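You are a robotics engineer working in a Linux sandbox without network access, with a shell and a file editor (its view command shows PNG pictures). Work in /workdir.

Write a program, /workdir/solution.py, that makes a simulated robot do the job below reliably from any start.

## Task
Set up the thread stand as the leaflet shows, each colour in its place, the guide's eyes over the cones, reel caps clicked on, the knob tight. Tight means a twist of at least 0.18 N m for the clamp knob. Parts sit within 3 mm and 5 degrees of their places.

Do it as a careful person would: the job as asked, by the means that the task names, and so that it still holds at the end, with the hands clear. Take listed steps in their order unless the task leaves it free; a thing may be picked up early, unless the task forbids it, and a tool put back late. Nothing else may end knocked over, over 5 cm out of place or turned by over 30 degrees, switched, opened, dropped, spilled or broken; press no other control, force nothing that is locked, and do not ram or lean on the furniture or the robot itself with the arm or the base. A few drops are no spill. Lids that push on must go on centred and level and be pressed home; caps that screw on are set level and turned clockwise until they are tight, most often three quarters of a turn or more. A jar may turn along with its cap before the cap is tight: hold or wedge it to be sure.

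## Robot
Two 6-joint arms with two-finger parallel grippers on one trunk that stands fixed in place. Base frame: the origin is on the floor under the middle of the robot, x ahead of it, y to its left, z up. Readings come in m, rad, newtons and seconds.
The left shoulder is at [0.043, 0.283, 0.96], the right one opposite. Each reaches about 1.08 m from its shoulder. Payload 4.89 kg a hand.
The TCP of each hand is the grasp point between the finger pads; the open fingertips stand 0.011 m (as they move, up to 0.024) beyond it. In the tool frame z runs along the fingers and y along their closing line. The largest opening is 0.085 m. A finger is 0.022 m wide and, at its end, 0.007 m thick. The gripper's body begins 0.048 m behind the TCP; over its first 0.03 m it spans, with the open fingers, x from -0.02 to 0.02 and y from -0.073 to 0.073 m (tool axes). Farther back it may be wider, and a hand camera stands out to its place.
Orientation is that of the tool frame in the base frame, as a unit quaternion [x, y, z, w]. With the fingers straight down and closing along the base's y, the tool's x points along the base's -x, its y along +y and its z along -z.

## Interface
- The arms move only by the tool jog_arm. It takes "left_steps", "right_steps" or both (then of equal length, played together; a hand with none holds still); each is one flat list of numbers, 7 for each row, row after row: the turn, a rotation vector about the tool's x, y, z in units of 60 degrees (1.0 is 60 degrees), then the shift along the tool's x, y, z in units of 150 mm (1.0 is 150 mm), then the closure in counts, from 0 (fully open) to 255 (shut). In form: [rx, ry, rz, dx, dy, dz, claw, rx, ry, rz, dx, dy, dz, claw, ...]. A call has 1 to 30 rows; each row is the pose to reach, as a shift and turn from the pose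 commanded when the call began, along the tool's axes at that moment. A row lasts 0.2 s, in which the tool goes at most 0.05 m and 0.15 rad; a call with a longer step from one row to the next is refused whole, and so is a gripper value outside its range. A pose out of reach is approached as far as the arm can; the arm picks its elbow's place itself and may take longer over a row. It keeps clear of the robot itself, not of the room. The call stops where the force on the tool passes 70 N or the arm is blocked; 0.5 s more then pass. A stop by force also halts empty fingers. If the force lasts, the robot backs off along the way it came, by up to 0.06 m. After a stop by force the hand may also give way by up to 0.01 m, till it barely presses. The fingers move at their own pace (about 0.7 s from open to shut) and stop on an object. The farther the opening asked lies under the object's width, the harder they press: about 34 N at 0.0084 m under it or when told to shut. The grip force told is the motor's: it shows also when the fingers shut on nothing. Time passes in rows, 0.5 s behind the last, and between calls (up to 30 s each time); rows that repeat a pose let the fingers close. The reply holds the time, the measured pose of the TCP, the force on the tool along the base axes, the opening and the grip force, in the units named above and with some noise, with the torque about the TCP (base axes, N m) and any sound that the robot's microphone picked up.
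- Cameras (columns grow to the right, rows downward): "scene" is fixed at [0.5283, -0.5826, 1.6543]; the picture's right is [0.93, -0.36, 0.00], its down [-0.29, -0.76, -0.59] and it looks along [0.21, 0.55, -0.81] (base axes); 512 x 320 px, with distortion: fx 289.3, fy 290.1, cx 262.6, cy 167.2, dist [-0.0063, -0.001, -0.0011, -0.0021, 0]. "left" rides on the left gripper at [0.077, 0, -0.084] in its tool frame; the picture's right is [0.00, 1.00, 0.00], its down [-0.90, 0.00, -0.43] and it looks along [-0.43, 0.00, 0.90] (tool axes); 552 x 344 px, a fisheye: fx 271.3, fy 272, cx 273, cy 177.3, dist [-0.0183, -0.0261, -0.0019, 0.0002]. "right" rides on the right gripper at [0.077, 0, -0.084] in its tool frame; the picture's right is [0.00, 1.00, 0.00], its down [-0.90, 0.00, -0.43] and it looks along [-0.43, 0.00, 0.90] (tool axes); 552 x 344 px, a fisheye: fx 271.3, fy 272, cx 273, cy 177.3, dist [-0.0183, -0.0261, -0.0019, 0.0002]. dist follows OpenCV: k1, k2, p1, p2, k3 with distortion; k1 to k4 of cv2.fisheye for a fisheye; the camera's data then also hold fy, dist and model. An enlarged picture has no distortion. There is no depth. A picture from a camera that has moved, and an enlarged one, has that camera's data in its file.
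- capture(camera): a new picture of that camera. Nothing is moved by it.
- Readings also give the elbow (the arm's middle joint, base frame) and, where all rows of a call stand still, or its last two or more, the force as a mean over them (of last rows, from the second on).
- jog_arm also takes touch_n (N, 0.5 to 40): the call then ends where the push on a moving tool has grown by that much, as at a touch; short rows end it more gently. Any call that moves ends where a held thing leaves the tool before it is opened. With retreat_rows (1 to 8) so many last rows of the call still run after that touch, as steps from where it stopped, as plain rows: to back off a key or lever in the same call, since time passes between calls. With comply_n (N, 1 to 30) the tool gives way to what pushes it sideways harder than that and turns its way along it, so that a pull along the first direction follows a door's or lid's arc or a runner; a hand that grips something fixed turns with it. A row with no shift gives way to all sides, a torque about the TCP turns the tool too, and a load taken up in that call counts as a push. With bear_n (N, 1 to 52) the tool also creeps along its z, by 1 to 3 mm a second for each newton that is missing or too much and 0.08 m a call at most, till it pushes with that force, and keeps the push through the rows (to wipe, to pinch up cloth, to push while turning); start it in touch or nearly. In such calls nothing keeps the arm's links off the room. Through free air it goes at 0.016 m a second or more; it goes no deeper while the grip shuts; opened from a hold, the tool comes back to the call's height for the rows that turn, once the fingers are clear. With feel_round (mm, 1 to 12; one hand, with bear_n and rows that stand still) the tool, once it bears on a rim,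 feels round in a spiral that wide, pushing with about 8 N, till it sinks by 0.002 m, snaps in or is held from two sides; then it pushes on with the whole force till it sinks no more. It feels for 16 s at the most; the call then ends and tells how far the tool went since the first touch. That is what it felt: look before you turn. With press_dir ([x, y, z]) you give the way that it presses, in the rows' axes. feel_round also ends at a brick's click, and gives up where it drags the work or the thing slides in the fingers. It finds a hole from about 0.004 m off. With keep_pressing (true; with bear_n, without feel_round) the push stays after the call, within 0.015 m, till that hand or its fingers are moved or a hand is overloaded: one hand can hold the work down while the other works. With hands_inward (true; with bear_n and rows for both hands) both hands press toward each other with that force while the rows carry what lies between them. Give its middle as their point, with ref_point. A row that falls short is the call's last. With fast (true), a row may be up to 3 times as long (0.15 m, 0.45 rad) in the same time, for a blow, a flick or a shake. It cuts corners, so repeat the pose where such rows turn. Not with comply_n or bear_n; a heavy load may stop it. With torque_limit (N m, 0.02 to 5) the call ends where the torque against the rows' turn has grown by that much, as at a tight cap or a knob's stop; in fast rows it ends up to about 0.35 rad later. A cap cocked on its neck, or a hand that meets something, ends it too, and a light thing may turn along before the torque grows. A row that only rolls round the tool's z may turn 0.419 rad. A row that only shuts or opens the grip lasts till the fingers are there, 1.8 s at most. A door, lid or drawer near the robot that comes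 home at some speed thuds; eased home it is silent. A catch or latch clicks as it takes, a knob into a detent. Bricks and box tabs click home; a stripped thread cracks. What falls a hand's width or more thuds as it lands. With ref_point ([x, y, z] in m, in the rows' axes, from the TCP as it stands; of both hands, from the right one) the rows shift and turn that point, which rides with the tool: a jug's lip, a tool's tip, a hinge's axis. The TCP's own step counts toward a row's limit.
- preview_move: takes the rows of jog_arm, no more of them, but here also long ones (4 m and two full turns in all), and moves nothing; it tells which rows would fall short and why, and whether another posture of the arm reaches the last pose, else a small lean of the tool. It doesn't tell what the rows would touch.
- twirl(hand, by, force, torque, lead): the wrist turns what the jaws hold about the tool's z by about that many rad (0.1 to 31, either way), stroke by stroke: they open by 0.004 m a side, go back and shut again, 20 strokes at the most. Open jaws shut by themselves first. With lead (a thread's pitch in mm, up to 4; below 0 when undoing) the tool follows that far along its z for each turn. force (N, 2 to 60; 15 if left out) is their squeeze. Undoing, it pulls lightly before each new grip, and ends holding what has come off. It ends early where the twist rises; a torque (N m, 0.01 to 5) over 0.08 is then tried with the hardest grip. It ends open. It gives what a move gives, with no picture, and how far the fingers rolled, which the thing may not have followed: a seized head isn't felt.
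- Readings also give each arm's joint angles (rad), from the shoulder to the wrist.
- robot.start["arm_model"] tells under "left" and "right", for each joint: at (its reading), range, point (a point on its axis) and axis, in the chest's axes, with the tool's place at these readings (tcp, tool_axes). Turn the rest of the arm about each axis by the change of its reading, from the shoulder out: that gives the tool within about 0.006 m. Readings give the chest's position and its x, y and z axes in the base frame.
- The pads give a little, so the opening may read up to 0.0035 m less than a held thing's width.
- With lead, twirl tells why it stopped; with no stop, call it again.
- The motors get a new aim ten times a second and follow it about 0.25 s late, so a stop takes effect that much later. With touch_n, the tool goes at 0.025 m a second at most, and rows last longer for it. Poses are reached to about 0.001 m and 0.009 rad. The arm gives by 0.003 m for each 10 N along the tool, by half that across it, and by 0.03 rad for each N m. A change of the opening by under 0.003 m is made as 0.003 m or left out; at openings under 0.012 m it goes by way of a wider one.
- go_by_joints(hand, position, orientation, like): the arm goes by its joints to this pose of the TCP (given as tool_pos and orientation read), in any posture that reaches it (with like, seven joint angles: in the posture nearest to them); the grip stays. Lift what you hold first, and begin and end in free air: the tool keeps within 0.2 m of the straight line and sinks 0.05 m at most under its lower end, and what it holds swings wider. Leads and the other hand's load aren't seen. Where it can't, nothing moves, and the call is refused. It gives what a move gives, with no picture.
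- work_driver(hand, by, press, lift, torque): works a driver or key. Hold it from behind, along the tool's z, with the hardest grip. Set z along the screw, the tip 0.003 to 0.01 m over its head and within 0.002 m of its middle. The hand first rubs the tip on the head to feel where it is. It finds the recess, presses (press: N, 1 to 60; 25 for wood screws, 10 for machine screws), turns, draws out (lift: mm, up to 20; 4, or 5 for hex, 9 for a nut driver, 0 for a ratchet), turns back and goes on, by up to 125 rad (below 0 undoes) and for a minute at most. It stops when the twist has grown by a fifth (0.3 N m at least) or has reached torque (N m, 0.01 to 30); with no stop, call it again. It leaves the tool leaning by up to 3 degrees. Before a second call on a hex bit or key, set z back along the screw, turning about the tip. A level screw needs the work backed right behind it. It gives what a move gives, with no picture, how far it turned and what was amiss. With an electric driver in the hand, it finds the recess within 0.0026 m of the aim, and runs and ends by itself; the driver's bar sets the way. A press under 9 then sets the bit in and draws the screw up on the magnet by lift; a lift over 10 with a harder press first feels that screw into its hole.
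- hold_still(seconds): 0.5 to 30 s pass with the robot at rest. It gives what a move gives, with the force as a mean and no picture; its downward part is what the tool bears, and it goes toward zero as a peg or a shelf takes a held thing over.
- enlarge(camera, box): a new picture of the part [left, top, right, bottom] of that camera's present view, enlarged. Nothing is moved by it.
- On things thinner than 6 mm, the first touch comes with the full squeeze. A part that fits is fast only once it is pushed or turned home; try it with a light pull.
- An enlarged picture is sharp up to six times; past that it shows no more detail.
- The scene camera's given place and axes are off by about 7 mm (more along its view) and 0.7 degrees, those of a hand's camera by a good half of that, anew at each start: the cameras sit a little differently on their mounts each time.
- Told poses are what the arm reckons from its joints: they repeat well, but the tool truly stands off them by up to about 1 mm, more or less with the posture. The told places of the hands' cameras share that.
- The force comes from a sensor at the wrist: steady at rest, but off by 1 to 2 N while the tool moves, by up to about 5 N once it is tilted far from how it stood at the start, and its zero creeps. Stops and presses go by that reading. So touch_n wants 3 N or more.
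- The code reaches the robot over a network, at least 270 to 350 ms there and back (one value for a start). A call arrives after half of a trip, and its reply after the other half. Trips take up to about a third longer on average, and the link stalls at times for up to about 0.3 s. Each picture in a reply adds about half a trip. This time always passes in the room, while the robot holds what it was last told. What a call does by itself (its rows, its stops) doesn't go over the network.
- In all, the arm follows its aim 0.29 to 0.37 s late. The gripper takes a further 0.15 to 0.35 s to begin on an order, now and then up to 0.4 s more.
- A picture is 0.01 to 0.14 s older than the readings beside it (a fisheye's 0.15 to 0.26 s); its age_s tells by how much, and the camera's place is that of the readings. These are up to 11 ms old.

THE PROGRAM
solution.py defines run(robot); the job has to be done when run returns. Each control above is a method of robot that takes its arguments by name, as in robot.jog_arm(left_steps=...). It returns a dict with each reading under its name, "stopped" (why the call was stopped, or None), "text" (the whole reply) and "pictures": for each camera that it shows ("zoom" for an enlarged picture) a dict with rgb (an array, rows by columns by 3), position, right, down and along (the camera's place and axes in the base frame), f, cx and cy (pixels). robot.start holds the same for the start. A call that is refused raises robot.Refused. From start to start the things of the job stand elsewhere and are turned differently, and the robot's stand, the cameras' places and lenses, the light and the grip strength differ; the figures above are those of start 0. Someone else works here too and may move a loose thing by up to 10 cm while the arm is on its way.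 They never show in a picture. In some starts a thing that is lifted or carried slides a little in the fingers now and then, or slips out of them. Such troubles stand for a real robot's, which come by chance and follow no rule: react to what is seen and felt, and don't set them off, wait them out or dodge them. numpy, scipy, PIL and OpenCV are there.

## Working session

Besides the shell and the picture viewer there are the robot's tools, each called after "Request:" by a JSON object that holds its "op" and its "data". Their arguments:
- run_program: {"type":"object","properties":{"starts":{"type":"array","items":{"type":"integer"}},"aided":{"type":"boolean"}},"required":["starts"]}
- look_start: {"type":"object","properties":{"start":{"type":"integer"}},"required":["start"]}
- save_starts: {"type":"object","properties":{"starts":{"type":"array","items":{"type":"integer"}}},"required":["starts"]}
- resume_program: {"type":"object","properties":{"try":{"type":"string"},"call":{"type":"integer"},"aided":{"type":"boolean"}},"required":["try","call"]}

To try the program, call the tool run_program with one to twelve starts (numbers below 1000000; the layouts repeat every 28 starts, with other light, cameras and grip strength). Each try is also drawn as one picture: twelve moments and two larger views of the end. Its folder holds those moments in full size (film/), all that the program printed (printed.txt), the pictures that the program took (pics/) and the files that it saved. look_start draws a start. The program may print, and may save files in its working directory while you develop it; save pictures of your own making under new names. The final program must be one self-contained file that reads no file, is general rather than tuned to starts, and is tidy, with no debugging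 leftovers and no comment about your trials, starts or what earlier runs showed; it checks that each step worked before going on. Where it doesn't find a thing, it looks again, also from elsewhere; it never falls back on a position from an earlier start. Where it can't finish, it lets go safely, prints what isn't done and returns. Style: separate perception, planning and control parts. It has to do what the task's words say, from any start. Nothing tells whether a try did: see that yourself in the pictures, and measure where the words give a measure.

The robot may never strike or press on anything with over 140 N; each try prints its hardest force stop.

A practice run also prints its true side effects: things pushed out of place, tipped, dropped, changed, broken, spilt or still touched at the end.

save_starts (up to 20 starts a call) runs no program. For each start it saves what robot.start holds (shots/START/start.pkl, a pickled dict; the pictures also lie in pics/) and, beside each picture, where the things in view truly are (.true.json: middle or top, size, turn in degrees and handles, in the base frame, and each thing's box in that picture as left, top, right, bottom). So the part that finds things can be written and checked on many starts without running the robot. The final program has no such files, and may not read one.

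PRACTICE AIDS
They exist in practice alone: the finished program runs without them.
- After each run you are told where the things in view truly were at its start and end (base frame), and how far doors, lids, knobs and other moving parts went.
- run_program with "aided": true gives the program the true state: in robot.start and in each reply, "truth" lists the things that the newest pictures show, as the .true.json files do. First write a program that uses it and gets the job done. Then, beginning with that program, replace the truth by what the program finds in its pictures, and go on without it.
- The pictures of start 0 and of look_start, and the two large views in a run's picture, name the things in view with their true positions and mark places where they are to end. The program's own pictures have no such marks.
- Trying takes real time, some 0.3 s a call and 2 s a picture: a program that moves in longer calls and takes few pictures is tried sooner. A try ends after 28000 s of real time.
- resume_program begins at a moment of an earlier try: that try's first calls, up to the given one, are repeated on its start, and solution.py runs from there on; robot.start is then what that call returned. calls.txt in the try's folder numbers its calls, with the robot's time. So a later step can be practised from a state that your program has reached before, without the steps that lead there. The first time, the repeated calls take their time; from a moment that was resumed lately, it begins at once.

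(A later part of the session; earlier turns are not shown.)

```bash
cd /workdir; cat dev/a_geometry.py dev/b_perception.py
```

```text
"""Sets up the thread stand as its leaflet shows.

The file has five parts: geometry (shapes of the kit and of the hand), perception (pictures to
poses), planning (grasps and paths), control (arm moves and contacts) and the job itself.
Lengths are in metres, angles in radians.
"""
import itertools
from dataclasses import dataclass, replace

import cv2
import numpy as np
from scipy.spatial.transform import Rotation

DEG = np.pi / 180
UP = np.array([0.0, 0.0, 1.0])
HANDS = ("left", "right")
SIDE = {"left": 1, "right": -1}


class Setback(Exception):
    """A step did not work out; it may be tried again."""


class Failure(Exception):
    """The job cannot be finished."""


# ======================================================================================
# Geometry
# ======================================================================================

def turn(vector):
    return Rotation.from_rotvec(vector).as_matrix()


def turn_vector(matrix):
    return Rotation.from_matrix(matrix).as_rotvec()


def yaw_turn(angle):
    c, s = np.cos(angle), np.sin(angle)
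    return np.array([[c, -s, 0.0], [s, c, 0.0], [0.0, 0.0, 1.0]])


def wrap(angle, period=2 * np.pi):
    return (angle + period / 2) % period - period / 2


def unit(vectors):
    return vectors / np.maximum(np.linalg.norm(vectors, axis=-1, keepdims=True), 1e-12)


class Pose:
    """A place and an orientation; the columns of R are the frame's axes."""

    def __init__(self, p=(0, 0, 0), R=None):
        self.p = np.array(p, float)
        self.R = np.eye(3) if R is None else np.array(R, float)

    def __mul__(self, other):
        return Pose(self.p + self.R @ other.p, self.R @ other.R)

    def inverse(self):
        return Pose(-self.R.T @ self.p, self.R.T)

    def apply(self, points):
        return np.asarray(points) @ self.R.T + self.p

    def local(self, points):
        return (np.asarray(points) - self.p) @ self.R

    def shifted(self, shift):
        return Pose(self.p + shift, self.R)

    def raised(self, height):
        return Pose(self.p + height * UP, self.R)

    def nudged(self, change, frame):
        """Shifted by change[:3] along the frame's axes and turned by change[3:] about them."""
        return frame * Pose(change[:3], turn(change[3:])) * frame.inverse() * self

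    @property
    def yaw(self):
        return np.arctan2(self.R[1, 0], self.R[0, 0])

    @property
    def tilt(self):
        return np.arccos(np.clip(self.R[2, 2], -1, 1))


def tool_axes(azimuth, lean):
    """Fingers down, closing across `azimuth` and leaning toward it; the camera is on the other side."""
    return yaw_turn(azimuth) @ turn([0, -lean, 0]) @ np.diag([-1.0, 1.0, -1.0])


def azimuth_of(tool):
    return np.arctan2(-tool.R[0, 1], tool.R[1, 1])


def line(start, end, spacing=0.003):
    """Sample points along a straight edge, with its direction at each."""
    start, end = np.array(start, float), np.array(end, float)
    count = int(np.clip(np.linalg.norm(end - start) / spacing, 3, 24))
    share = (np.arange(count) + 1.0) / (count + 1)
    return start + share[:, None] * (end - start), np.tile(unit(end - start), (count, 1))


def circle(centre, radius):
    """Sample points round a level circle, with its direction at each."""
    count = int(np.clip(radius / 0.0004, 12, 40))
    angle = (np.arange(count) + 0.5) * 2 * np.pi / count
    c, s = np.cos(angle), np.sin(angle)
    return centre + radius * np.c_[c, s, 0 * c], np.c_[-s, c, 0 * c]


def box_distance(excess):
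    """Signed distance from the excesses over a box's half sizes (last axis)."""
    return np.linalg.norm(np.maximum(excess, 0), axis=-1) + np.minimum(excess.max(axis=-1), 0)


class Round:
    """A frustum along z. `seen` names the edges that show: (f)oot, (w)alls, (t)op, the rims' (o)utline.

    `bores` are the radii and heights of the mouths of its holes.
    """

    def __init__(self, radii, heights, seen="", at=(0, 0), bores=()):
        self.radii = np.broadcast_to(np.array(radii, float), 2)
        self.heights = np.array(heights, float)
        self.seen, self.at, self.bores = seen, np.array(at, float), bores

    def distance(self, points):
        z = points[..., 2]
        radial = np.hypot(points[..., 0] - self.at[0], points[..., 1] - self.at[1])
        radial = radial - np.interp(z, self.heights, self.radii)
        axial = np.maximum(self.heights[0] - z, z - self.heights[1])
        outside = np.hypot(np.maximum(radial, 0), np.maximum(axial, 0))
        return outside + np.minimum(np.maximum(radial, axial), 0)

    def edges(self, eye, toppled=False):
        foot, top = (np.append(self.at, z) for z in self.heights)
        slope = np.diff(self.radii)[0] / np.diff(self.heights)[0]
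        seen = "ow" if toppled else self.seen
        for key, centre, radius, up in zip("ft", (foot, top), self.radii, (-1, 1)):
            points, directions = circle(centre, radius)
            if key in seen:
                yield points, directions
            elif "o" in seen:
                wall_shows = ((eye - points) * (unit(points - centre) - slope * UP)).sum(axis=1) > 0
                outline = wall_shows != (up * (eye[2] - centre[2]) > 0)
                yield points[outline], directions[outline]
        for radius, height in self.bores:
            yield circle(np.append(self.at, height), radius)
        sight = eye - foot
        cosine = (self.radii[0] + slope * sight[2]) / max(np.hypot(*sight[:2]), 1e-9)
        if "w" in seen and abs(cosine) < 0.98:
            for side in (1, -1):
                angle = np.arctan2(sight[1], sight[0]) + side * np.arccos(cosine)
                outward = np.array([np.cos(angle), np.sin(angle), 0])
                yield line(foot + self.radii[0] * outward, top + self.radii[1] * outward)

    def skin(self):
        count = int(np.diff(self.heights)[0] / 0.012) + 2
        rings = [circle(np.append(self.at, z), r)[0][::2] for z, r in
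                 zip(np.linspace(*self.heights, count), np.linspace(*self.radii, count))]
        return np.vstack(rings)


class Dome(Round):
    """A spheroid with its middle and its top at these heights; its outline shows."""

    def __init__(self, radius, heights):
        super().__init__((radius, 0.45 * radius), heights)
        self.centre = np.array([0, 0, heights[0]])
        self.axes = np.array([radius, radius, heights[1] - heights[0]])

    def distance(self, points):
        return (np.linalg.norm((points - self.centre) / self.axes, axis=-1) - 1) * self.axes[2]

    def edges(self, eye, toppled=False):
        sight = (eye - self.centre) / self.axes
        level = unit(np.cross(UP, sight) + [1e-9, 0, 0])
        upward = np.cross(unit(sight), level)
        angle = np.arange(40)[:, None] * 9 * DEG
        rim = np.sqrt(1 - 1 / (sight @ sight)) * (np.cos(angle) * level + np.sin(angle) * upward)
        points = self.axes * (sight / (sight @ sight) + rim)
        shown = points[:, 2] > -0.003
        yield self.centre + points[shown], unit(self.axes * (np.cos(angle) * upward - np.sin(angle) * level))[shown]


class Brick:
    """A box, given by its spans. `seen` names the edges that show: (f)oot, (w)alls, (t)op."""

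    def __init__(self, x, y, z, seen="", hole=None):
        spans = np.sort(np.array([x, y, z], float), axis=1)
        self.centre, self.half = spans.mean(axis=1), np.diff(spans, axis=1)[:, 0] / 2
        self.seen, self.hole = seen, hole

    def distance(self, points):
        return box_distance(np.abs(points - self.centre) - self.half)

    def corners(self, margin=0.0):
        return self.centre + (self.half + margin) * np.array(list(itertools.product((-1, 1), repeat=3)))

    def edges(self, eye, toppled=False):
        ring = np.array([[1, 1], [-1, 1], [-1, -1], [1, -1]])

        def loop(half, level):
            return self.centre + np.c_[ring * half, np.full(4, level * self.half[2])]

        foot, top = loop(self.half[:2], -1), loop(self.half[:2], 1)
        loops = [rim for rim, key in ((foot, "f"), (top, "t")) if key in self.seen]
        if self.hole:
            loops.append(loop(np.array(self.hole) / 2, 1))
        for rim in loops:
            for i in range(4):
                yield line(rim[i - 1], rim[i], 0.002)
        if "w" in self.seen:
            for i in range(4):
                yield line(foot[i], top[i])

    def skin(self):
        counts = np.minimum(np.ceil(2 * self.half / 0.007).astype(int) + 1, 22)
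        grid = np.array(list(itertools.product(*(np.linspace(-1, 1, n) for n in counts))))
        on_side = np.abs(grid[:, :2]).max(axis=1) > 0.999
        return self.centre + self.half * grid[on_side | (grid[:, 2] > 0.999)]


class Slab(Brick):
    """A plate with round corners and eased edges; only its outline shows."""

    def __init__(self, half_x, half_y, height, corner, ease):
        super().__init__((-half_x, half_x), (-half_y, half_y), (0, height))
        self.corner, self.ease = corner, ease
        inner = self.half[:2] - corner
        rim, outward = [], []
        for axis, sign in itertools.product((0, 1), (1, -1)):
            normal = sign * np.eye(2)[axis]
            for along in np.linspace(-1, 1, int(np.clip(inner[1 - axis] / 0.004, 3, 28))):
                rim.append(normal * self.half[:2] + along * (inner * np.eye(2)[1 - axis]))
                outward.append(normal)
        if corner > 0.008:
            for angle in np.arange(11.25, 360, 22.5) * DEG:
                normal = np.array([np.cos(angle), np.sin(angle)])
                rim.append(np.sign(normal) * inner + corner * normal)
                outward.append(normal)
        self.rim, self.outward = np.array(rim), np.array(outward)

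    def distance(self, points):
        excess = np.abs(points - self.centre) - self.half
        flat = box_distance(excess[..., :2] + self.corner) - self.corner
        return box_distance(np.stack([flat, excess[..., 2]], axis=-1) + self.ease) - self.ease

    def edges(self, eye, toppled=False):
        top = 2 * self.half[2]
        facing = ((eye[:2] - self.rim) * self.outward).sum(axis=1)
        normal = unit(np.c_[np.full(len(facing), eye[2] - top), -facing])
        level = np.where(facing < 0, top - self.ease, self.ease) + self.ease * normal[:, 1]
        flat = self.rim + self.outward * (self.ease * (normal[:, 0] - 1))[:, None]
        yield np.c_[flat, level], np.c_[-self.outward[:, 1], self.outward[:, 0], 0 * level]


def both(half):
    return (-half, half)


# The kit. Each part's frame lies in the middle of its foot, z up. The base's y points to its socket.
CONE_COLOURS, REEL_COLOURS = ("red", "yellow", "blue"), ("green", "purple")
PLATE_TOP = 0.014
CONE_PINS = [(x, 0.008) for x in (-0.09, 0.0, 0.09)]
REEL_PINS = [(x, -0.052) for x in (-0.1, -0.045)]
CONE_PIN_TOP, REEL_PIN_TOP = 0.084, 0.079
SOCKET, SOCKET_TOP = (0.0, 0.058), 0.0416
RING, RING_TOP = (0.085, -0.05), 0.021
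MAST_SHOULDER, TENON_TOP, MAST_LENGTH = 0.180, 0.1922, 0.205
HOLDER_FLANGE, REEL_TOP, GUIDE_TOP = 0.004, 0.055, 0.014
MAST_IN_BLOCK, BLOCK_TOP = 0.006, 0.032
LEAFLET_SIZE, LEAFLET_LEAN = (0.42, 0.3), 30 * DEG

CONE = [Round(0.0275, (0, 0.004)), Round(0.024, (0.004, 0.0107)), Round((0.0287, 0.0213), (0.0107, 0.092), "fw"),
        Round((0.0213, 0.018), (0.092, 0.095)), Round(0.0121, (0.095, 0.1107), "fwt")]
REEL = [Round(0.01494, (0, 0.0045), "o", bores=[(0.0029, 0.0014)]), Round(0.0139, (0.0055, 0.0505), "fw"),
        Round(0.01496, (0.0505, 0.0547), "o", bores=[(0.0029, 0.0536)])]
SHAPES = {
    "base": [Slab(0.14, 0.078, PLATE_TOP + 0.001, 0.0207, 0.0038),
             Brick(both(0.014), SOCKET[1] + np.array(both(0.011)), (PLATE_TOP, SOCKET_TOP),
                   hole=(0.0162, 0.0102)),
             Round(0.0245, (PLATE_TOP, RING_TOP - 0.0005), at=RING, bores=[(0.0205, 0.02)])]
            + [Round(0.0027, (PLATE_TOP, CONE_PIN_TOP - 0.002), "t", at) for at in CONE_PINS]
            + [Round(0.0021, (PLATE_TOP, REEL_PIN_TOP - 0.001), "t", at) for at in REEL_PINS],
    "block": [Slab(0.04, 0.035, BLOCK_TOP, 0.004, 0.002)],
    "mast": [Brick(both(0.008), both(0.005), (0, MAST_SHOULDER - 0.001), "fwt"),
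             Brick(both(0.0057), both(0.0035), (MAST_SHOULDER, TENON_TOP), "wt"),
             Round(0.003, (TENON_TOP, MAST_LENGTH - 0.001), "w"), Round(0.002, (MAST_LENGTH, 0.2055), "t")],
    "holder": [Round(0.0279, (0, 0.0038), "o", bores=[(0.0032, 0.001)]), Round((0.0179, 0.0115), (0.0038, 0.036)),
               Round(0.011, (0.036, 0.0485), "w"), Round(0.0101, (0.0485, 0.0497), "t", bores=[(0.0033, 0.0485)])],
    **{f"{colour} cone": CONE for colour in CONE_COLOURS},
    **{f"{colour} reel": REEL for colour in REEL_COLOURS},
    "cap": [Round(0.0138, (0.0002, 0.0028), "o", bores=[(0.0022, 0.0002)]), Round((0.0125, 0.0073), (0.0028, 0.0042)),
            Round(0.0073, (0.0042, 0.0149), "t")],
    "cushion": [Round(0.0203, (-0.0005, 0.02), "f"), Round(0.0186, (0.02, 0.0209), "t"), Dome(0.019, (0.0236, 0.037))],
    "guide": [Slab(0.1049, 0.00905, GUIDE_TOP + 0.0004, 0.003, 0.003),
              Brick(both(0.007), both(0.005), (0.013, GUIDE_TOP - 0.0002), hole=(0.0112, 0.0072))]
             + [Brick(x + np.array(both(0.001)), (-0.044, -0.009), (0.006, 0.008)) for x, _ in CONE_PINS]
             + [Round(0.006, (0.0061, 0.0071), "t", (x, -0.05)) for x, _ in CONE_PINS],
    "knob": [Round(0.0084, (0, 0.0135), "fw", bores=[(0.003, 0)]), Round(0.014, (0.0135, 0.0236), "fwt")],
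    "leaflet": [Brick(both(LEAFLET_SIZE[0] / 2), (0, LEAFLET_SIZE[1]), (-0.003, 0), "t")],
}
# The tilts (degrees) at which a part that has fallen over comes to rest.
RESTING_TILTS = {"mast": (90,), "holder": (111,), "cushion": (90,), "cap": (117, 180), "knob": (67, 90, 180),
                 **{f"{colour} cone": (96,) for colour in CONE_COLOURS},
                 **{f"{colour} reel": (90,) for colour in REEL_COLOURS}}
SKINS = {kind: np.vstack([solid.skin() for solid in solids]) for kind, solids in SHAPES.items()}
BOUNDS = {kind: Brick(*zip(skin.min(axis=0) - 0.001, skin.max(axis=0) + 0.001))
          for kind, skin in SKINS.items()}


@dataclass(eq=False)
class Thing:
    kind: str
    pose: Pose

    def distance(self, points, within=0.05):
        """Signed distance of points to the thing; exact only up to `within`."""
        local = self.pose.local(points)
        distance = BOUNDS[self.kind].distance(local)
        near = distance < within
        if near.any():
            distance[near] = np.min([s.distance(local[near]) for s in SHAPES[self.kind]], axis=0)
        return distance

    def edges(self, eye):
        """Points and directions, in the thing's frame, of the edges that may show from `eye`."""
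        eye = self.pose.local(eye)
        points, directions = zip(*(e for solid in SHAPES[self.kind] for e in solid.edges(eye, self.toppled)))
        return np.vstack(points), np.vstack(directions)

    def skin(self):
        return self.pose.apply(SKINS[self.kind])

    @property
    def toppled(self):
        return self.kind != "leaflet" and self.pose.tilt > 20 * DEG
< truncated lines 344-684 >
...ws) if len(edges) > 30]
    for pixels in (24, 12, 6, 3, 2):
        fingers = [EdgeSet.of_fingers(view) for view in views]
        for edges in fingers:
            edges.match(edges.view.tool, pixels)
        for edges in outlines:
            edges.match(base.pose, min(pixels, 4))
        x, support = adjust(0.6 * pixels)
    return support


# How each kind shows from above: its colour, the height and the half sizes of that patch.
PATCHES = {
    "base": ("teal", PLATE_TOP, (0.14, 0.078)), "leaflet": ("white", 0.0, (0.21, 0.025)),
    "block": ("tan", 0.028, (0.04, 0.035)), "guide": ("white", 0.012, (0.105, 0.01)),
    "holder": ("white", 0.004, 0.028), "cushion": ("pink", 0.027, 0.018),
    "cap": ("black", 0.004, 0.014), "knob": ("black", 0.018, 0.014),
    **{f"{colour} cone": (colour, 0.04, 0.026) for colour in CONE_COLOURS},
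    **{f"{colour} reel": (colour, 0.015, 0.012) for colour in REEL_COLOURS},
}
CELL = 0.004
GRID = np.stack(np.meshgrid(np.arange(0.35, 1.4, CELL), np.arange(-0.85, 0.85, CELL), indexing="ij"), axis=-1)
LYING_FLAT = [0.01, 0.01, 0.0007, 0, 0, 0.1]


def map_of(colour, height, views, known=()):
    """The table seen from above: in what share of the views a cell, at that height, has the colour."""
    cells = np.dstack([GRID, np.full(GRID.shape[:2], TABLE_HEIGHT + height)])
    votes = voters = 0
    for view in views:
        pixels, free = view.project(cells), view.unexplained(known, 2) if known else view.open_to_view()
        votes = votes + view.sample(view.colour(colour) * free, pixels)
        voters = voters + view.sample(free, pixels)
    return votes / np.maximum(voters, 1)


def table_top(views):
    """1 in the cells of the table's top."""
    wooden = cv2.morphologyEx(np.uint8(map_of("wood", 0, views) > 0.45), cv2.MORPH_OPEN, np.ones((5, 5)))
    top = np.zeros(wooden.shape, np.float32)
    if wooden.any():
        cv2.fillConvexPoly(top, cv2.convexHull(cv2.findNonZero(wooden)), 1)
    return top


def patch_kernel(half, yaw, border=0.012):
    """Rewards the colour within the patch and, less so, its absence round it."""
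    cells = int((np.linalg.norm(half) + 1.5 * border) / CELL) + 1
    axis = np.arange(-cells, cells + 1) * CELL
    points = np.stack(np.meshgrid(axis, axis, indexing="ij"), axis=-1) @ yaw_turn(yaw)[:2, :2]
    outside = box_distance(np.abs(points) - half) if np.ndim(half) else np.linalg.norm(points, axis=-1) - half
    patch, round_it = outside < 0, (outside > 0.002) & (outside < border)
    return np.float32(patch / patch.sum() - 0.6 * round_it / round_it.sum())


def candidates(kind, views, region, count):
    """Rough poses at which the kind's patch of colour shows, best first, with their scores."""
    colour, height, half = PATCHES[kind]
    shown = map_of(colour, height, views) * region
    yaws = np.arange(-180, 0, 4) * DEG if np.ndim(half) else [0.0]
    scores = np.array([cv2.filter2D(shown, -1, patch_kernel(half, yaw), borderType=cv2.BORDER_CONSTANT)
                       for yaw in yaws])
    best = scores.max(axis=0)
    for _ in range(count):
        cell = np.unravel_index(best.argmax(), best.shape)
        if best[cell] < 0.15:
            return
        pose = Pose([*GRID[cell], TABLE_HEIGHT], yaw_turn(yaws[scores[:, cell[0], cell[1]].argmax()]))
        if kind == "leaflet":
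            pose = pose * Pose([0, -half[1], 0.002], turn([np.pi / 2 - LEAFLET_LEAN, 0, 0]))
        yield pose, float(best[cell])
        best[np.linalg.norm(GRID - GRID[cell], axis=-1) < max(np.min(half), 0.022)] = 0


def settle(kind, pose, views, others, reach=0.012):
    """Fits a thing that stands on the table near a rough pose, trying each way round."""
    if not np.ndim(PATCHES[kind][2]):
        return fit_pose(Thing(kind, pose), views, others, LYING_FLAT[:5] + [0], reach)
    ways = {"base": (0, 180), "guide": (0, 180), "block": (0, 90)}.get(kind, (0,))
    sweep = np.linspace(-1, 1, 7) * (15 if kind == "block" else 4.5) * DEG
    fits = [fit_pose(Thing(kind, Pose(pose.p, yaw_turn(way * DEG) @ pose.R)), views, others, LYING_FLAT,
                     reach, sweep) for way in ways]
    return max(fits, key=lambda fit: fit.support)


EXPECTED = {"leaflet": 1, "base": 1, "block": 1, "mast": 1, "guide": 1, "red cone": 1, "yellow cone": 1,
            "blue cone": 1, "green reel": 1, "purple reel": 1, "holder": 3, "cushion": 1, "knob": 1, "cap": 2}
HOST_SPREADS = {"base": [0.001, 0.001, 0.0007, 0, 0, 0.004], "mast": [0.0007, 0.0007, 0.0005, 0.012, 0.012, 0.02],
                "guide": [0.002, 0.002, 0.001, 0.01, 0.01, 0.03]}


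def least_support(kind):
    """What a fit needs to be believed; wooden things stand out little from the table."""
    return {"block": 0.42, "cushion": 0.5, "mast": 0.5}.get(kind, 0.6)


def overlaps(thing, others):
    return any(other.distance(thing.skin()).min() < -0.004 or thing.distance(other.skin()).min() < -0.004
               for other in others if np.linalg.norm(other.pose.p - thing.pose.p) < 0.3)


def find(kind, count, views, known, region):
    """Up to `count` things of that kind on the table, apart from the known things."""
    ranked = []
    for pose, score in candidates(kind, views, region, 12 if kind == "leaflet" else count + 3):
        fit = settle(kind, pose, views, known, 0.03 if kind == "leaflet" else 0.012)
        if fit.support > least_support(kind) and score > 0.25:
            ranked.append((fit.support + 0.5 * score, Thing(kind, fit.pose)))
    found = []
    for _, thing in sorted(ranked, key=lambda pair: -pair[0]):
        if len(found) < count and not overlaps(thing, known + found):
            found.append(thing)
    return found


def find_base(views, region, former=None, mounted=()):
    """The base, whichever way round; what was mounted on the former one has moved along with it."""
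    ranked = []
    for (pose, _), way in itertools.product(candidates("base", views, region, 1), (0, np.pi)):
        base = Thing("base", Pose(pose.p, yaw_turn(way) @ pose.R))
        riders = [Thing(thing.kind, base.pose * former.pose.inverse() * thing.pose) for thing in mounted]
        fits = [base_in_view(base, view, riders) for view in views]
        if former:
            base.pose = max(fits, key=lambda fit: fit.support * fit.count).pose
            base.pose = Pose([*base.pose.p[:2], former.pose.p[2]], yaw_turn(base.pose.yaw))
        ranked.append((sum(fit.support for fit in fits), way, base))
    return max(ranked)[2] if ranked else None


# How a part that has fallen over shows: its colour, the middle of that along its axis, its height and its area.
FALLEN = {"mast": ("white", 0.1, 0.008, 0.003), "guide": ("white", 0.007, 0.01, 0.004),
          "holder": ("white", 0.016, 0.018, 0.0018), "cushion": ("pink", 0.027, 0.022, 0.0006),
          "cap": ("black", 0.005, 0.008, 0.0004), "knob": ("black", 0.014, 0.012, 0.0005),
          **{f"{colour} cone": (colour, 0.05, 0.028, 0.004) for colour in CONE_COLOURS},
          **{f"{colour} reel": (colour, 0.0275, 0.016, 0.001) for colour in REEL_COLOURS}}


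def traces(kind, views, known, region):
    """Patches that may be such a part, however it lies, likeliest first: poses whose x runs along them."""
    colour, _, height, area = FALLEN[kind]
    shown = map_of(colour, height, views, [thing for thing in known if thing.kind != "base"]) * region
    count, labels = cv2.connectedComponents(cv2.morphologyEx(np.uint8(shown > 0.55), cv2.MORPH_OPEN, np.ones((2, 2))))
    ranked = []
    for label in range(1, count):
        cells = GRID[labels == label] - CELL / 2
        mismatch = abs(np.log(len(cells) * CELL ** 2 / area))
        if mismatch < 1.7:
            x, y = np.linalg.eigh(np.cov(cells.T))[1][:, 1]
            ranked.append((mismatch, Pose([*cells.mean(axis=0), TABLE_HEIGHT + height], yaw_turn(np.arctan2(y, x)))))
    return [pose for _, pose in sorted(ranked, key=lambda pair: pair[0])]


def resting_ways(kind, heading):
    """The ways in which a part may be turned that lies along a heading, or any way if it is not long."""
    long = kind.endswith(("cone", "mast", "guide"))
    yaws = heading + np.arange(0, 360, 180 if long else 20) * DEG
    ways = [yaw_turn(yaw) for yaw in yaws[:{"guide": 2, "mast": 0}.get(kind, 1)]]
    for tilt in RESTING_TILTS.get(kind, ()):
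        rolls = (0, np.pi / 2) if kind == "mast" else (0,)
        ways += [yaw_turn(yaw) @ turn([0, tilt * DEG, 0]) @ yaw_turn(roll)
                 for yaw in yaws[:1 if tilt == 180 else None] for roll in rolls]
    return ways


def locate_fallen(kind, trace, views, others):
    """Fits a part at a trace in each way that it may lie, on the table or on the base; gives the best fit."""
    on_base = any(thing.kind == "base" and thing.distance(np.array([[*trace.p[:2], TABLE_HEIGHT + 0.007]]))[0] < 0
                  for thing in others)
    fits = []
    for axes in resting_ways(kind, trace.yaw):
        thing = Thing(kind, resting(kind, axes, FALLEN[kind][1] * UP, trace.p, TABLE_HEIGHT + on_base * PLATE_TOP))
        turns = kind == "guide" or 0.1 < thing.pose.tilt < 3
        fits.append(fit_pose(thing, views, others, LYING_FLAT[:5] + [0.1 * turns], 0.016,
                             np.arange(-3, 4) * 3 * DEG if turns else (0.0,), Pose(trace.p)))
    note("   ways", sorted([(round(f.support, 2), f.count, round(f.pose.tilt / DEG)) for f in fits])[::-1][:6])  # DEV
    best = max(fits, key=lambda fit: fit.support * fit.count ** 0.15)
    if best.support > 0.85:
        return best
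    propped = fit_pose(Thing(kind, best.pose), views, others, [0.005] * 3 + [0.1] * 3, frame=Pose(trace.p))
    return propped if propped.support > best.support + 0.08 else best


def locate_mast(pose, views, others):
    """The mast that stands near a pose; its edges tell which way round it is."""
    fits = [fit_pose(Thing("mast", pose * Pose(R=yaw_turn(way))), views, others,
                     [0.003, 0.003, 0.001, 0.005, 0.005, 0.03], 0.006) for way in (0, np.pi / 2)]
    return fits[1] if fits[1].support > fits[0].support + 0.08 else fits[0]


def locate_loose(thing, views, others):
    """Fits a thing again that should still be where it was."""
    others = [other for other in others if other is not thing]
    if thing.kind == "mast" and thing.pose.tilt < 0.3:
        return locate_mast(thing.pose, views, others)
    turns = thing.kind in ("base", "block", "guide", "leaflet") or thing.pose.tilt > 0.3
    return fit_pose(thing, views, others, LYING_FLAT[:5] + [0.05 * turns], 0.008)


def locate_held(held, view, others, height_known=False):
    """Fits the thing between the fingers. It may have sunk or, less likely, slid aside or swung on the pads."""
    pads = Pose(view.tool.apply([0, 0, 0.015]), yaw_turn(azimuth_of(view.tool)) @ turn([np.pi / 2, 0, 0]))
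    expected, squash = view.tool * held.pose, 0.03 * (held.kind not in PERIODS)

    def fitted(sink, swing, spread, reach=0.0, yaws=(0.0,)):
        thing = Thing(held.kind, expected.nudged([0, -sink, 0, 0, 0, swing], pads))
        return fit_pose(thing, [view], others, [*spread[:2], 0.0005, 0.006, 0.006, spread[2]], reach, yaws, pads, squash)

    def merit(fit):
        slide = pads.inverse() * fit.pose * expected.inverse() * pads
        aside, upward, _ = slide.p
        return (fit.support - abs(aside) / 0.05 - abs(slide.yaw) / (140 * DEG)
                - (abs(upward) / 0.03 if height_known or upward > 0 else min(-upward / 0.15, 0.07)))

    firm = fitted(0.0, 0.0, (0.0007, 0.0005, 0.008))
    if merit(firm) > 0.9:
        return firm
    in_the_fingers = Thing(held.kind, expected).skin()[:, 2].max() - pads.p[2] + 0.011
    fits = [fitted(sink, 0.0, (0.0004, 0.0015, 0.004))
            for sink in np.arange(0.0025, np.clip(in_the_fingers, 0.011, 0.034), 0.0025)]
    fits += [fitted(0.0, swing * DEG, (0.0015, 0.003, 0.03), 0.009, np.array([-2, 0, 2]) * DEG)
             for swing in (-12, -6, 0, 6, 12) if firm.count >= 28]
    moved = max(fits, key=merit)
    return moved if merit(moved) > merit(firm) + 0.04 else firm


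def slide_along_sight(pose, tool, height):
    """A pose moved along the camera's line of sight, where a picture tells least, till it is that much higher."""
    sight = pose.p - tool.apply(CAMERA_PLACE)
    return pose.shifted(sight * np.sign(height) * max(abs(height) - 0.001, 0) / sight[2])


def locate_seated(thing, rise, view, others):
    """Fits a part that should be on its seat, but may be stuck up to `rise` over it."""
    spread = [0.0008, 0.0008, 0.003, 0.02, 0.02, 0.03 * (thing.kind in HOST_SPREADS)]
    best = fit_pose(thing, [view], others, spread)
    if best.support < 0.8:
        for height in np.arange(0.002, rise + 0.004, 0.004):
            fit = fit_pose(Thing(thing.kind, thing.pose.raised(height)), [view], others, spread, 0.002)
            best = fit if fit.support > best.support + 0.05 else best
    return best


def strangers(view, things, place, top, radius=0.13):
    """The area of the largest coloured patch on the table near a place that no known thing accounts for."""
    unexplained = view.unexplained(things, int(0.008 / view.pixel_size(place)))
    coloured = np.max([view.colour(name) for name in COLOURS if name not in ("wood", "tan", "black")], axis=0)
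    cells = view.project(np.dstack([GRID, np.full(top.shape, TABLE_HEIGHT)]))
    near = (np.linalg.norm(GRID - place[:2], axis=-1) < radius) * cv2.erode(top, np.ones((9, 9)))
    patches = np.uint8(view.sample(coloured * unexplained, cells) * near > 0.5)
    count, _, sizes, _ = cv2.connectedComponentsWithStats(patches)
    return sizes[1:, cv2.CC_STAT_AREA].max() * CELL ** 2 if count > 1 else 0.0


# Where the leaflet's drawings show the cones and the reels, pin by pin, and how large a spot is read.
CONE_DRAWINGS = [([(0.133, 0.222), (0.152, 0.219), (0.170, 0.216)], (0.004, 0.010)),
                 ([(-0.047, 0.046), (-0.024, 0.042), (-0.002, 0.038)], (0.004, 0.009)),
                 ([(0.086, 0.050), (0.126, 0.050), (0.165, 0.050)], (0.011, 0.011))]
REEL_DRAWINGS = [([(-0.161, 0.136), (-0.140, 0.134)], (0.006, 0.008))]


def read_colours(leaflet, views, colours, drawings):
    """The colours in the order of their pins, or None if the pictures leave doubt."""
    spot = np.stack(np.meshgrid(np.linspace(-1, 1, 9), np.linspace(-1, 1, 9), [0.0]), axis=-1)[:, :, 0]
    shares = np.zeros((len(colours), len(colours)))
    for view, (places, half) in itertools.product(views, drawings):
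        for pin, place in enumerate(places):
            pixels = view.project(leaflet.pose.apply(spot * (*half, 0) + (*place, 0)))
            for i, colour in enumerate(colours):
                shares[pin, i] += view.sample(view.colour(colour) * view.open_to_view(), pixels).mean()
    orders = sorted((-shares[range(len(colours)), order].sum(), order)
                    for order in itertools.permutations(range(len(colours))))
    note("leaflet", shares.round(2).tolist())  # DEV
    return [colours[i] for i in orders[0][1]] if orders[1][0] - orders[0][0] > 0.3 else None
```

```bash
cd /workdir; sed -n 335,389p dev/a_geometry.py; sed -n 1,300p dev/b_perception.py
```

```text
        points, directions = zip(*(e for solid in SHAPES[self.kind] for e in solid.edges(eye, self.toppled)))
        return np.vstack(points), np.vstack(directions)

    def skin(self):
        return self.pose.apply(SKINS[self.kind])

    @property
    def toppled(self):
        return self.kind != "leaflet" and self.pose.tilt > 20 * DEG

    @property
    def middle(self):
        return self.pose.apply(BOUNDS[self.kind].centre)


def resting(kind, axes, point, over, floor):
    """The pose of a part that is turned so and lies on the floor, with that point of it over a place."""
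    return Pose([*(over[:2] - (axes @ point)[:2]), floor - (SKINS[kind] @ axes[2]).min()], axes)


# The hand, in the tool frame.
WIDEST = 0.085
PAD_HALF_WIDTH = 0.011
CAMERA_PLACE = np.array([0.077, 0.0, -0.084])


def fingertip(opening):
    """How far the fingertips stand beyond the TCP."""
    return np.interp(opening, [0, 0.028, 0.043, 0.057, 0.07, 0.085],
                     [0.0245, 0.0243, 0.0228, 0.0203, 0.0168, 0.011])


def finger_bricks(opening):
    tip, gap = fingertip(opening), opening / 2
    knuckle = np.interp(opening, [0, 0.03, WIDEST], [0.063, 0.068, 0.076])
    bricks = []
    for side in (1, -1):
        for half_x, y, z in ((PAD_HALF_WIDTH, (gap, gap + 0.007), (tip - 0.007, tip)),
                             (PAD_HALF_WIDTH, (gap, gap + 0.014), (tip - 0.039, tip - 0.007)),
                             (0.016, (gap + 0.001, gap + 0.032), (tip - 0.058, tip - 0.039)),
                             (0.019, (0.02, (gap + 0.032 + knuckle) / 2 + 0.003), (-0.06, tip - 0.058)),
                             (0.019, (0.03, knuckle), (-0.095, -0.048))):
            bricks.append(Brick(both(half_x), side * np.array(y), z))
    return bricks


# Edges of an open fingertip that stand out against the background; the other finger mirrors them.
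FINGER_EDGES = [((-0.0107, 0.0427, -0.022), (-0.0107, 0.0427, 0.003)),
                ((-0.005, 0.0427, 0.0117), (0.006, 0.0427, 0.0117)),
                ((0.0104, 0.0435, 0.0095), (0.0104, 0.0485, 0.0095))]
PALM = Brick(both(0.02), both(0.044), (-0.105, -0.048))
HAND_BODY = [PALM,
             Brick((-0.056, -0.02), both(0.019), (-0.124, -0.084)),
             Brick((0.063, 0.102), both(0.016), (-0.118, -0.078)),
             Brick((0.03, 0.07), both(0.007), (-0.128, -0.1))]


# ======================================================================================
# Perception
# ======================================================================================

TABLE_HEIGHT = 0.74
WOOD = np.float32([0.62, 0.472, 0.35])  # the table's colour, which sets the white balance
COLOURS = {  # spans of hue (degrees), saturation and value
    "wood": ((15, 38), (0.28, 0.65), (0.2, 9)), "tan": ((31, 44), (0.28, 0.58), (0.42, 9)),
    "teal": ((160, 200), (0.25, 1), (0.2, 9)), "pink": ((315, 346), (0.26, 1), (0.3, 9)),
    "red": ((347, 372), (0.5, 1), (0.2, 9)), "yellow": ((40, 62), (0.58, 1), (0.3, 9)),
    "blue": ((208, 242), (0.42, 1), (0.2, 9)), "green": ((100, 156), (0.22, 1), (0.12, 9)),
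    "purple": ((250, 302), (0.22, 1), (0.12, 9)),
    "white": ((0, 360), (0, 0.2), (0.47, 9)), "black": ((0, 360), (0, 0.27), (0, 0.42)),
}


class View:
    """An enlarged (pinhole) picture from a hand's camera."""

    def __init__(self, picture, tool, opening, mount, load=None):
        axes = np.column_stack([picture[key] for key in ("right", "down", "along")])
        u, _, vt = np.linalg.svd(axes)
        self.told = Pose(picture["position"], u @ vt)
        self.tool, self.opening, self.mount, self.load = tool, opening, mount, load
        self.f, self.centre = picture["f"], np.array([picture["cx"], picture["cy"]])
        self.rgb = np.asarray(picture["rgb"], np.float32) / 255
        self.size = np.array(self.rgb.shape[1::-1])
        self._slopes, self._colours, self._hand_mask = {}, None, (None, None)

    @property
    def camera(self):
        """Where the camera truly is: the told pose, corrected by the error of its mount."""
        return self.told * Pose(self.mount[:3], turn(self.mount[3:]))

    def project(self, points, camera=None):
        local = (camera or self.camera).local(points)
        return self.f * local[..., :2] / np.maximum(local[..., 2:], 1e-3) + self.centre

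    def contains(self, pixels, margin):
        return ((pixels >= margin) & (pixels < self.size - margin)).all(axis=-1)

    def pixel_size(self, point):
        return max(self.camera.local(point)[2], 0.03) / self.f

    def sample(self, image, pixels):
        """Values of an image at pixels (rows by columns by 2); zero outside of it."""
        pixels = np.clip(pixels, -9, 9999).astype(np.float32)
        return cv2.remap(image, pixels[..., 0], pixels[..., 1], cv2.INTER_LINEAR)

    def slopes(self, blur):
        """Colour gradients along the columns and along the rows."""
        if blur not in self._slopes:
            lab = cv2.cvtColor(self.rgb, cv2.COLOR_RGB2Lab) * np.float32([1, 1.5, 1.5])
            lab = cv2.GaussianBlur(lab, (0, 0), blur)
            self._slopes[blur] = [cv2.Sobel(lab, -1, *order, scale=blur / 8) for order in ((1, 0), (0, 1))]
        return self._slopes[blur]

    def edge_strength(self, pixels, normals, blur):
        """Colour change across an edge; pixels is points by trials by 2, normals points by 2."""
        across = sum(self.sample(slope, pixels) * normals[:, i, None, None].astype(np.float32)
                     for i, slope in enumerate(self.slopes(blur)))
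        return np.linalg.norm(across, axis=-1)

    def colour(self, name):
        """1 where the picture shows that colour."""
        if self._colours is None:
            rgb = cv2.GaussianBlur(self.rgb, (0, 0), 0.8)
            hue, saturation, value = cv2.split(cv2.cvtColor(rgb, cv2.COLOR_RGB2HSV))
            wooden = (hue > 10) & (hue < 45) & (saturation > 0.25) & (value > 0.2)
            if wooden.mean() > 0.04:
                rgb = rgb * (WOOD / np.median(rgb[wooden], axis=0))
            self._colours = cv2.split(cv2.cvtColor(rgb, cv2.COLOR_RGB2HSV))
        hue, saturation, value = self._colours
        hues, saturations, values = COLOURS[name]
        return np.float32(((hue - hues[0]) % 360 <= hues[1] - hues[0])
                          & (saturation >= saturations[0]) & (saturation <= saturations[1])
                          & (value >= values[0]) & (value <= values[1]))

    def blank_out(self, mask, points):
        """Clears the mask where the convex hull of the points shows."""
        points = points[self.camera.local(points)[:, 2] > 0.002]
        if len(points) > 2:
            pixels = np.clip(self.project(points), -20000, 20000)
            cv2.fillConvexPoly(mask, cv2.convexHull(pixels.astype(np.int32)), 0)

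    def open_to_view(self):
        """1 where the robot's own hand, and the load that is to be overlooked, are not in the way."""
        key = self.mount.tobytes()
        if self._hand_mask[0] != key:
            margin = 0.0015 if self.mount.any() else 0.007
            mask = np.ones(self.rgb.shape[:2], np.uint8)
            for brick in finger_bricks(self.opening) + [PALM]:
                self.blank_out(mask, self.tool.apply(brick.corners(margin)))
            if self.load:
                self.blank_out(mask, (self.tool * self.load.pose).apply(BOUNDS[self.load.kind].corners(0.005)))
            self._hand_mask = (key, mask.astype(np.float32))
        return self._hand_mask[1]

    def unexplained(self, things, margin):
        """1 where neither the hand nor, within so many pixels, one of the things shows."""
        mask = np.uint8(self.open_to_view())
        for thing in things:
            for solid in SHAPES[thing.kind]:
                self.blank_out(mask, thing.pose.apply(solid.skin()))
        return np.float32(cv2.erode(mask, np.ones((2 * margin + 1, 2 * margin + 1))))

    def sees(self, points, things):
        """Which points are in the picture and hidden neither by the hand nor by the things."""
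        camera = self.camera
        pixels = self.project(points, camera)
        seen = self.contains(pixels, 5) & (self.sample(self.open_to_view(), pixels[None])[0] > 0.99)
        if seen.any():
            reach = np.r_[np.arange(0.0015, 0.03, 0.0015), np.arange(0.03, 0.26, 0.004)]
            rays = points[seen, None] + reach[:, None] * unit(camera.p - points[seen])[:, None]
            free = np.ones(len(rays), bool)
            for thing in things:
                radius = np.linalg.norm(BOUNDS[thing.kind].half)
                if np.linalg.norm(rays[::3, ::6] - thing.middle, axis=-1).min() < radius + 0.04:
                    free &= thing.distance(rays, within=0.0).min(axis=1) > -0.0004
            seen[seen] = free
        return seen


class EdgeSet:
    """Points on the edges of one body, in its own frame, as one view shows them."""

    def __init__(self, view, points, directions):
        self.view, self.points, self.directions = view, points, directions
        self.targets = self.normals = self.found = None

    @classmethod
    def of_thing(cls, view, thing, others=()):
        points, directions = thing.edges(view.camera.p)
        seen = view.sees(thing.pose.apply(points), [thing, *others])
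        return cls(view, points[seen], directions[seen])

    @classmethod
    def of_fingers(cls, view):
        lines = [line(*(np.array(edge) * [1, side, 1]), 0.0007) for edge in FINGER_EDGES for side in (1, -1)]
        points, directions = (np.vstack(part) for part in zip(*lines))
        seen = view.contains(view.project(view.tool.apply(points)), 16)
        return cls(view, points[seen], directions[seen])

    def __len__(self):
        return len(self.points)

    def projected(self, pose):
        camera = self.view.camera
        pixels = self.view.project(pose.apply(self.points), camera)
        along = unit(self.view.project(pose.apply(self.points + 1e-4 * self.directions), camera) - pixels)
        return pixels, np.c_[along[:, 1], -along[:, 0]]

    def match(self, pose, reach):
        """Finds the edge nearest to each point, within `reach` pixels across it."""
        pixels, normals = self.projected(pose)
        step = 0.5
        across = np.arange(-reach - step, reach + 1.5 * step, step)
        trials = pixels[:, None] + across[:, None] * normals[:, None]
        along = np.c_[-normals[:, 1], normals[:, 0]][:, None]
        strength = np.mean([self.view.edge_strength(trials + s * along, normals, 1.0)
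                            for s in (-1.5, 0, 1.5)], axis=0)
        middle, before, after = strength[:, 1:-1], strength[:, :-2], strength[:, 2:]
        merit = np.where((middle >= before) & (middle > after), np.sqrt(middle), 0)
        best = (merit * np.exp(-0.5 * (across[1:-1] / (0.7 * reach)) ** 2)).argmax(axis=1)
        rows = np.arange(len(best))
        a, b, c = before[rows, best], middle[rows, best], after[rows, best]
        offset = across[best + 1] + step * np.clip(0.5 * (a - c) / np.minimum(a - 2 * b + c, -1e-6), -1, 1)
        self.targets, self.normals = pixels + offset[:, None] * normals, normals
        self.found = np.where(merit[rows, best] > 0, np.clip((b - 0.7) / 1.5, 0, 1), 0)

    def misfit(self, pose):
        return ((self.view.project(pose.apply(self.points)) - self.targets) * self.normals).sum(axis=1)


def least_squares(misfit, weights, start, spread, scale):
    """Robust Gauss-Newton with a prior of the given spread round zero."""
    x = start.copy()
    free = np.flatnonzero(spread)
    prior = np.diag(spread[free] ** -2.0)
    residual = misfit(x)
    slopes = np.column_stack([(misfit(x + 1e-5 * np.eye(len(x))[i]) - residual) / 1e-5 for i in free])
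    for _ in range(6):
        weighted = slopes * (weights / (1 + (residual / scale) ** 2) ** 2)[:, None]
        normal = weighted.T @ slopes + prior
        step = -np.linalg.solve(normal, weighted.T @ residual + prior @ x[free])
        x[free] += step
        residual = residual + slopes @ step
    return x


@dataclass
class Fit:
    """A fitted pose, the share of its edge points that the pictures bear out, and how many were in view."""
    pose: Pose
    support: float = 0.0
    count: int = 0


def coarse_search(edge_sets, pose, frame, reach, yaws):
    """The shift in the frame's xy plane and the turn about its z that put most edge points on edges."""
    pixel = min(e.view.pixel_size(pose.p) for e in edge_sets)
    step = max(1.5 * pixel, reach / 16)
    axis = np.arange(-np.ceil(reach / step), np.ceil(reach / step) + 1) * step
    shifts = np.array([(x, y, 0) for x in axis for y in axis]) @ frame.R.T
    best = (-1.0, pose)
    for yaw in yaws:
        turned = pose.nudged([0, 0, 0, 0, 0, yaw], frame)
        score = np.zeros(len(shifts))
        for edges in edge_sets:
            view, some = edges.view, slice(None, None, 1 + len(edges) // 130)
            blur = float(np.clip(np.round(0.6 * step / view.pixel_size(pose.p)), 1, 4))
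            trials = view.project(turned.apply(edges.points[some])[:, None] + shifts)
            strength = view.edge_strength(trials, edges.projected(turned)[1][some], blur)
            score += (strength / (strength + 2.5)).mean(axis=0) * len(edges)
        score *= 1 - 0.04 * (np.linalg.norm(shifts, axis=1) / reach) ** 2 - 0.04 * (yaw / (max(yaws) or 1)) ** 2
        if score.max() > best[0]:
            best = (score.max(), turned.shifted(shifts[score.argmax()]))
    return best[1]


def fit_pose(thing, views, others, spread, reach=0.0, yaws=(0.0,), frame=None, squash=0.0):
    """Fits a thing's edges to the views.

    `spread` is the prior for its shifts along and turns about the axes of `frame` (0: fixed), by default a
    level one at its foot; `squash` that for the share by which it is narrower along the frame's z.
    With `reach`, a coarse search over that far and over `yaws` comes first.
    """
    def edges_at(pose):
        trial = Thing(thing.kind, pose)
        sets = [EdgeSet.of_thing(view, trial, [t for t in others if t is not thing]) for view in views]
        return [edges for edges in sets if len(edges) >= 6]

    start, spread, frame = thing.pose, np.append(spread, squash), frame or Pose(thing.pose.p)
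    edge_sets = edges_at(start)
    if reach and edge_sets:
        start = coarse_search(edge_sets, start, frame, reach, yaws)
        edge_sets = edges_at(start)
    if not edge_sets:
        return Fit(start)
    change, across = np.zeros(7), frame.R[:, 2] @ start.R

    def shown(x):
        return start.nudged(x[:6], frame) * Pose(R=np.eye(3) - x[6] * np.outer(across, across))

    def misfit(x):
        return np.concatenate([edges.misfit(shown(x)) for edges in edge_sets])

    for pixels in (7, 4, 3, 2.5):
        for edges in edge_sets:
            edges.match(shown(change), pixels)
        found = np.concatenate([edges.found for edges in edge_sets])
        change = least_squares(misfit, found, change, spread, 0.6 * pixels)
    return Fit(start.nudged(change[:6], frame), (found * (np.abs(misfit(change)) < 1.5)).mean(), len(found))


def base_in_view(base, view, others=()):
    """Where one view alone puts the base, even if the camera's mount is not known yet."""
    return fit_pose(base, [view], others, [0.01] * 5 + [0.03], 0.022, np.arange(-2, 3) * 1.5 * DEG)


def calibrate(base, views, mounts, others=()):
    """Fits the base's pose and the errors of the cameras' mounts together; gives the support.

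    The base, seen from afar, tells how each camera is turned; the open fingertips tell where it sits.
    """
    start = base.pose
    spread = np.r_[0.02, 0.02, 0.0006, 0, 0, 0.1, np.tile([0.005] * 3 + [0.007] * 3, len(mounts))]
    x = np.concatenate([np.zeros(6), *mounts])

    def misfit(values):
        for i, mount in enumerate(mounts):
            mount[:] = values[6 + 6 * i:12 + 6 * i]
        base.pose = start.nudged(values[:6], Pose(start.p))
        return np.concatenate([edges.misfit(base.pose) for edges in outlines]
                              + [edges.misfit(edges.view.tool) for edges in fingers])

    def adjust(scale):
        found = np.concatenate([edges.found for edges in outlines + fingers])
        values = least_squares(misfit, found, x, spread, scale)
        return values, (found * (np.abs(misfit(values)) < 1.5)).mean()

    outlines, fingers = [], []
    for view in views:
        fit = base_in_view(base, view)
        edges = EdgeSet.of_thing(view, Thing("base", fit.pose), others)
        if fit.support > 0.4 and len(edges) > 30:
            edges.match(fit.pose, 2.5)
            outlines.append(edges)
    if len(outlines) < 2:
        return 0.0
    for scale in (30, 10, 3):
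        x, support = adjust(scale)
    outlines = [edges for edges in (EdgeSet.of_thing(view, base, others) for view in views) if len(edges) > 30]
    for pixels in (24, 12, 6, 3, 2):
        fingers = [EdgeSet.of_fingers(view) for view in views]
        for edges in fingers:
            edges.match(edges.view.tool, pixels)
        for edges in outlines:
```

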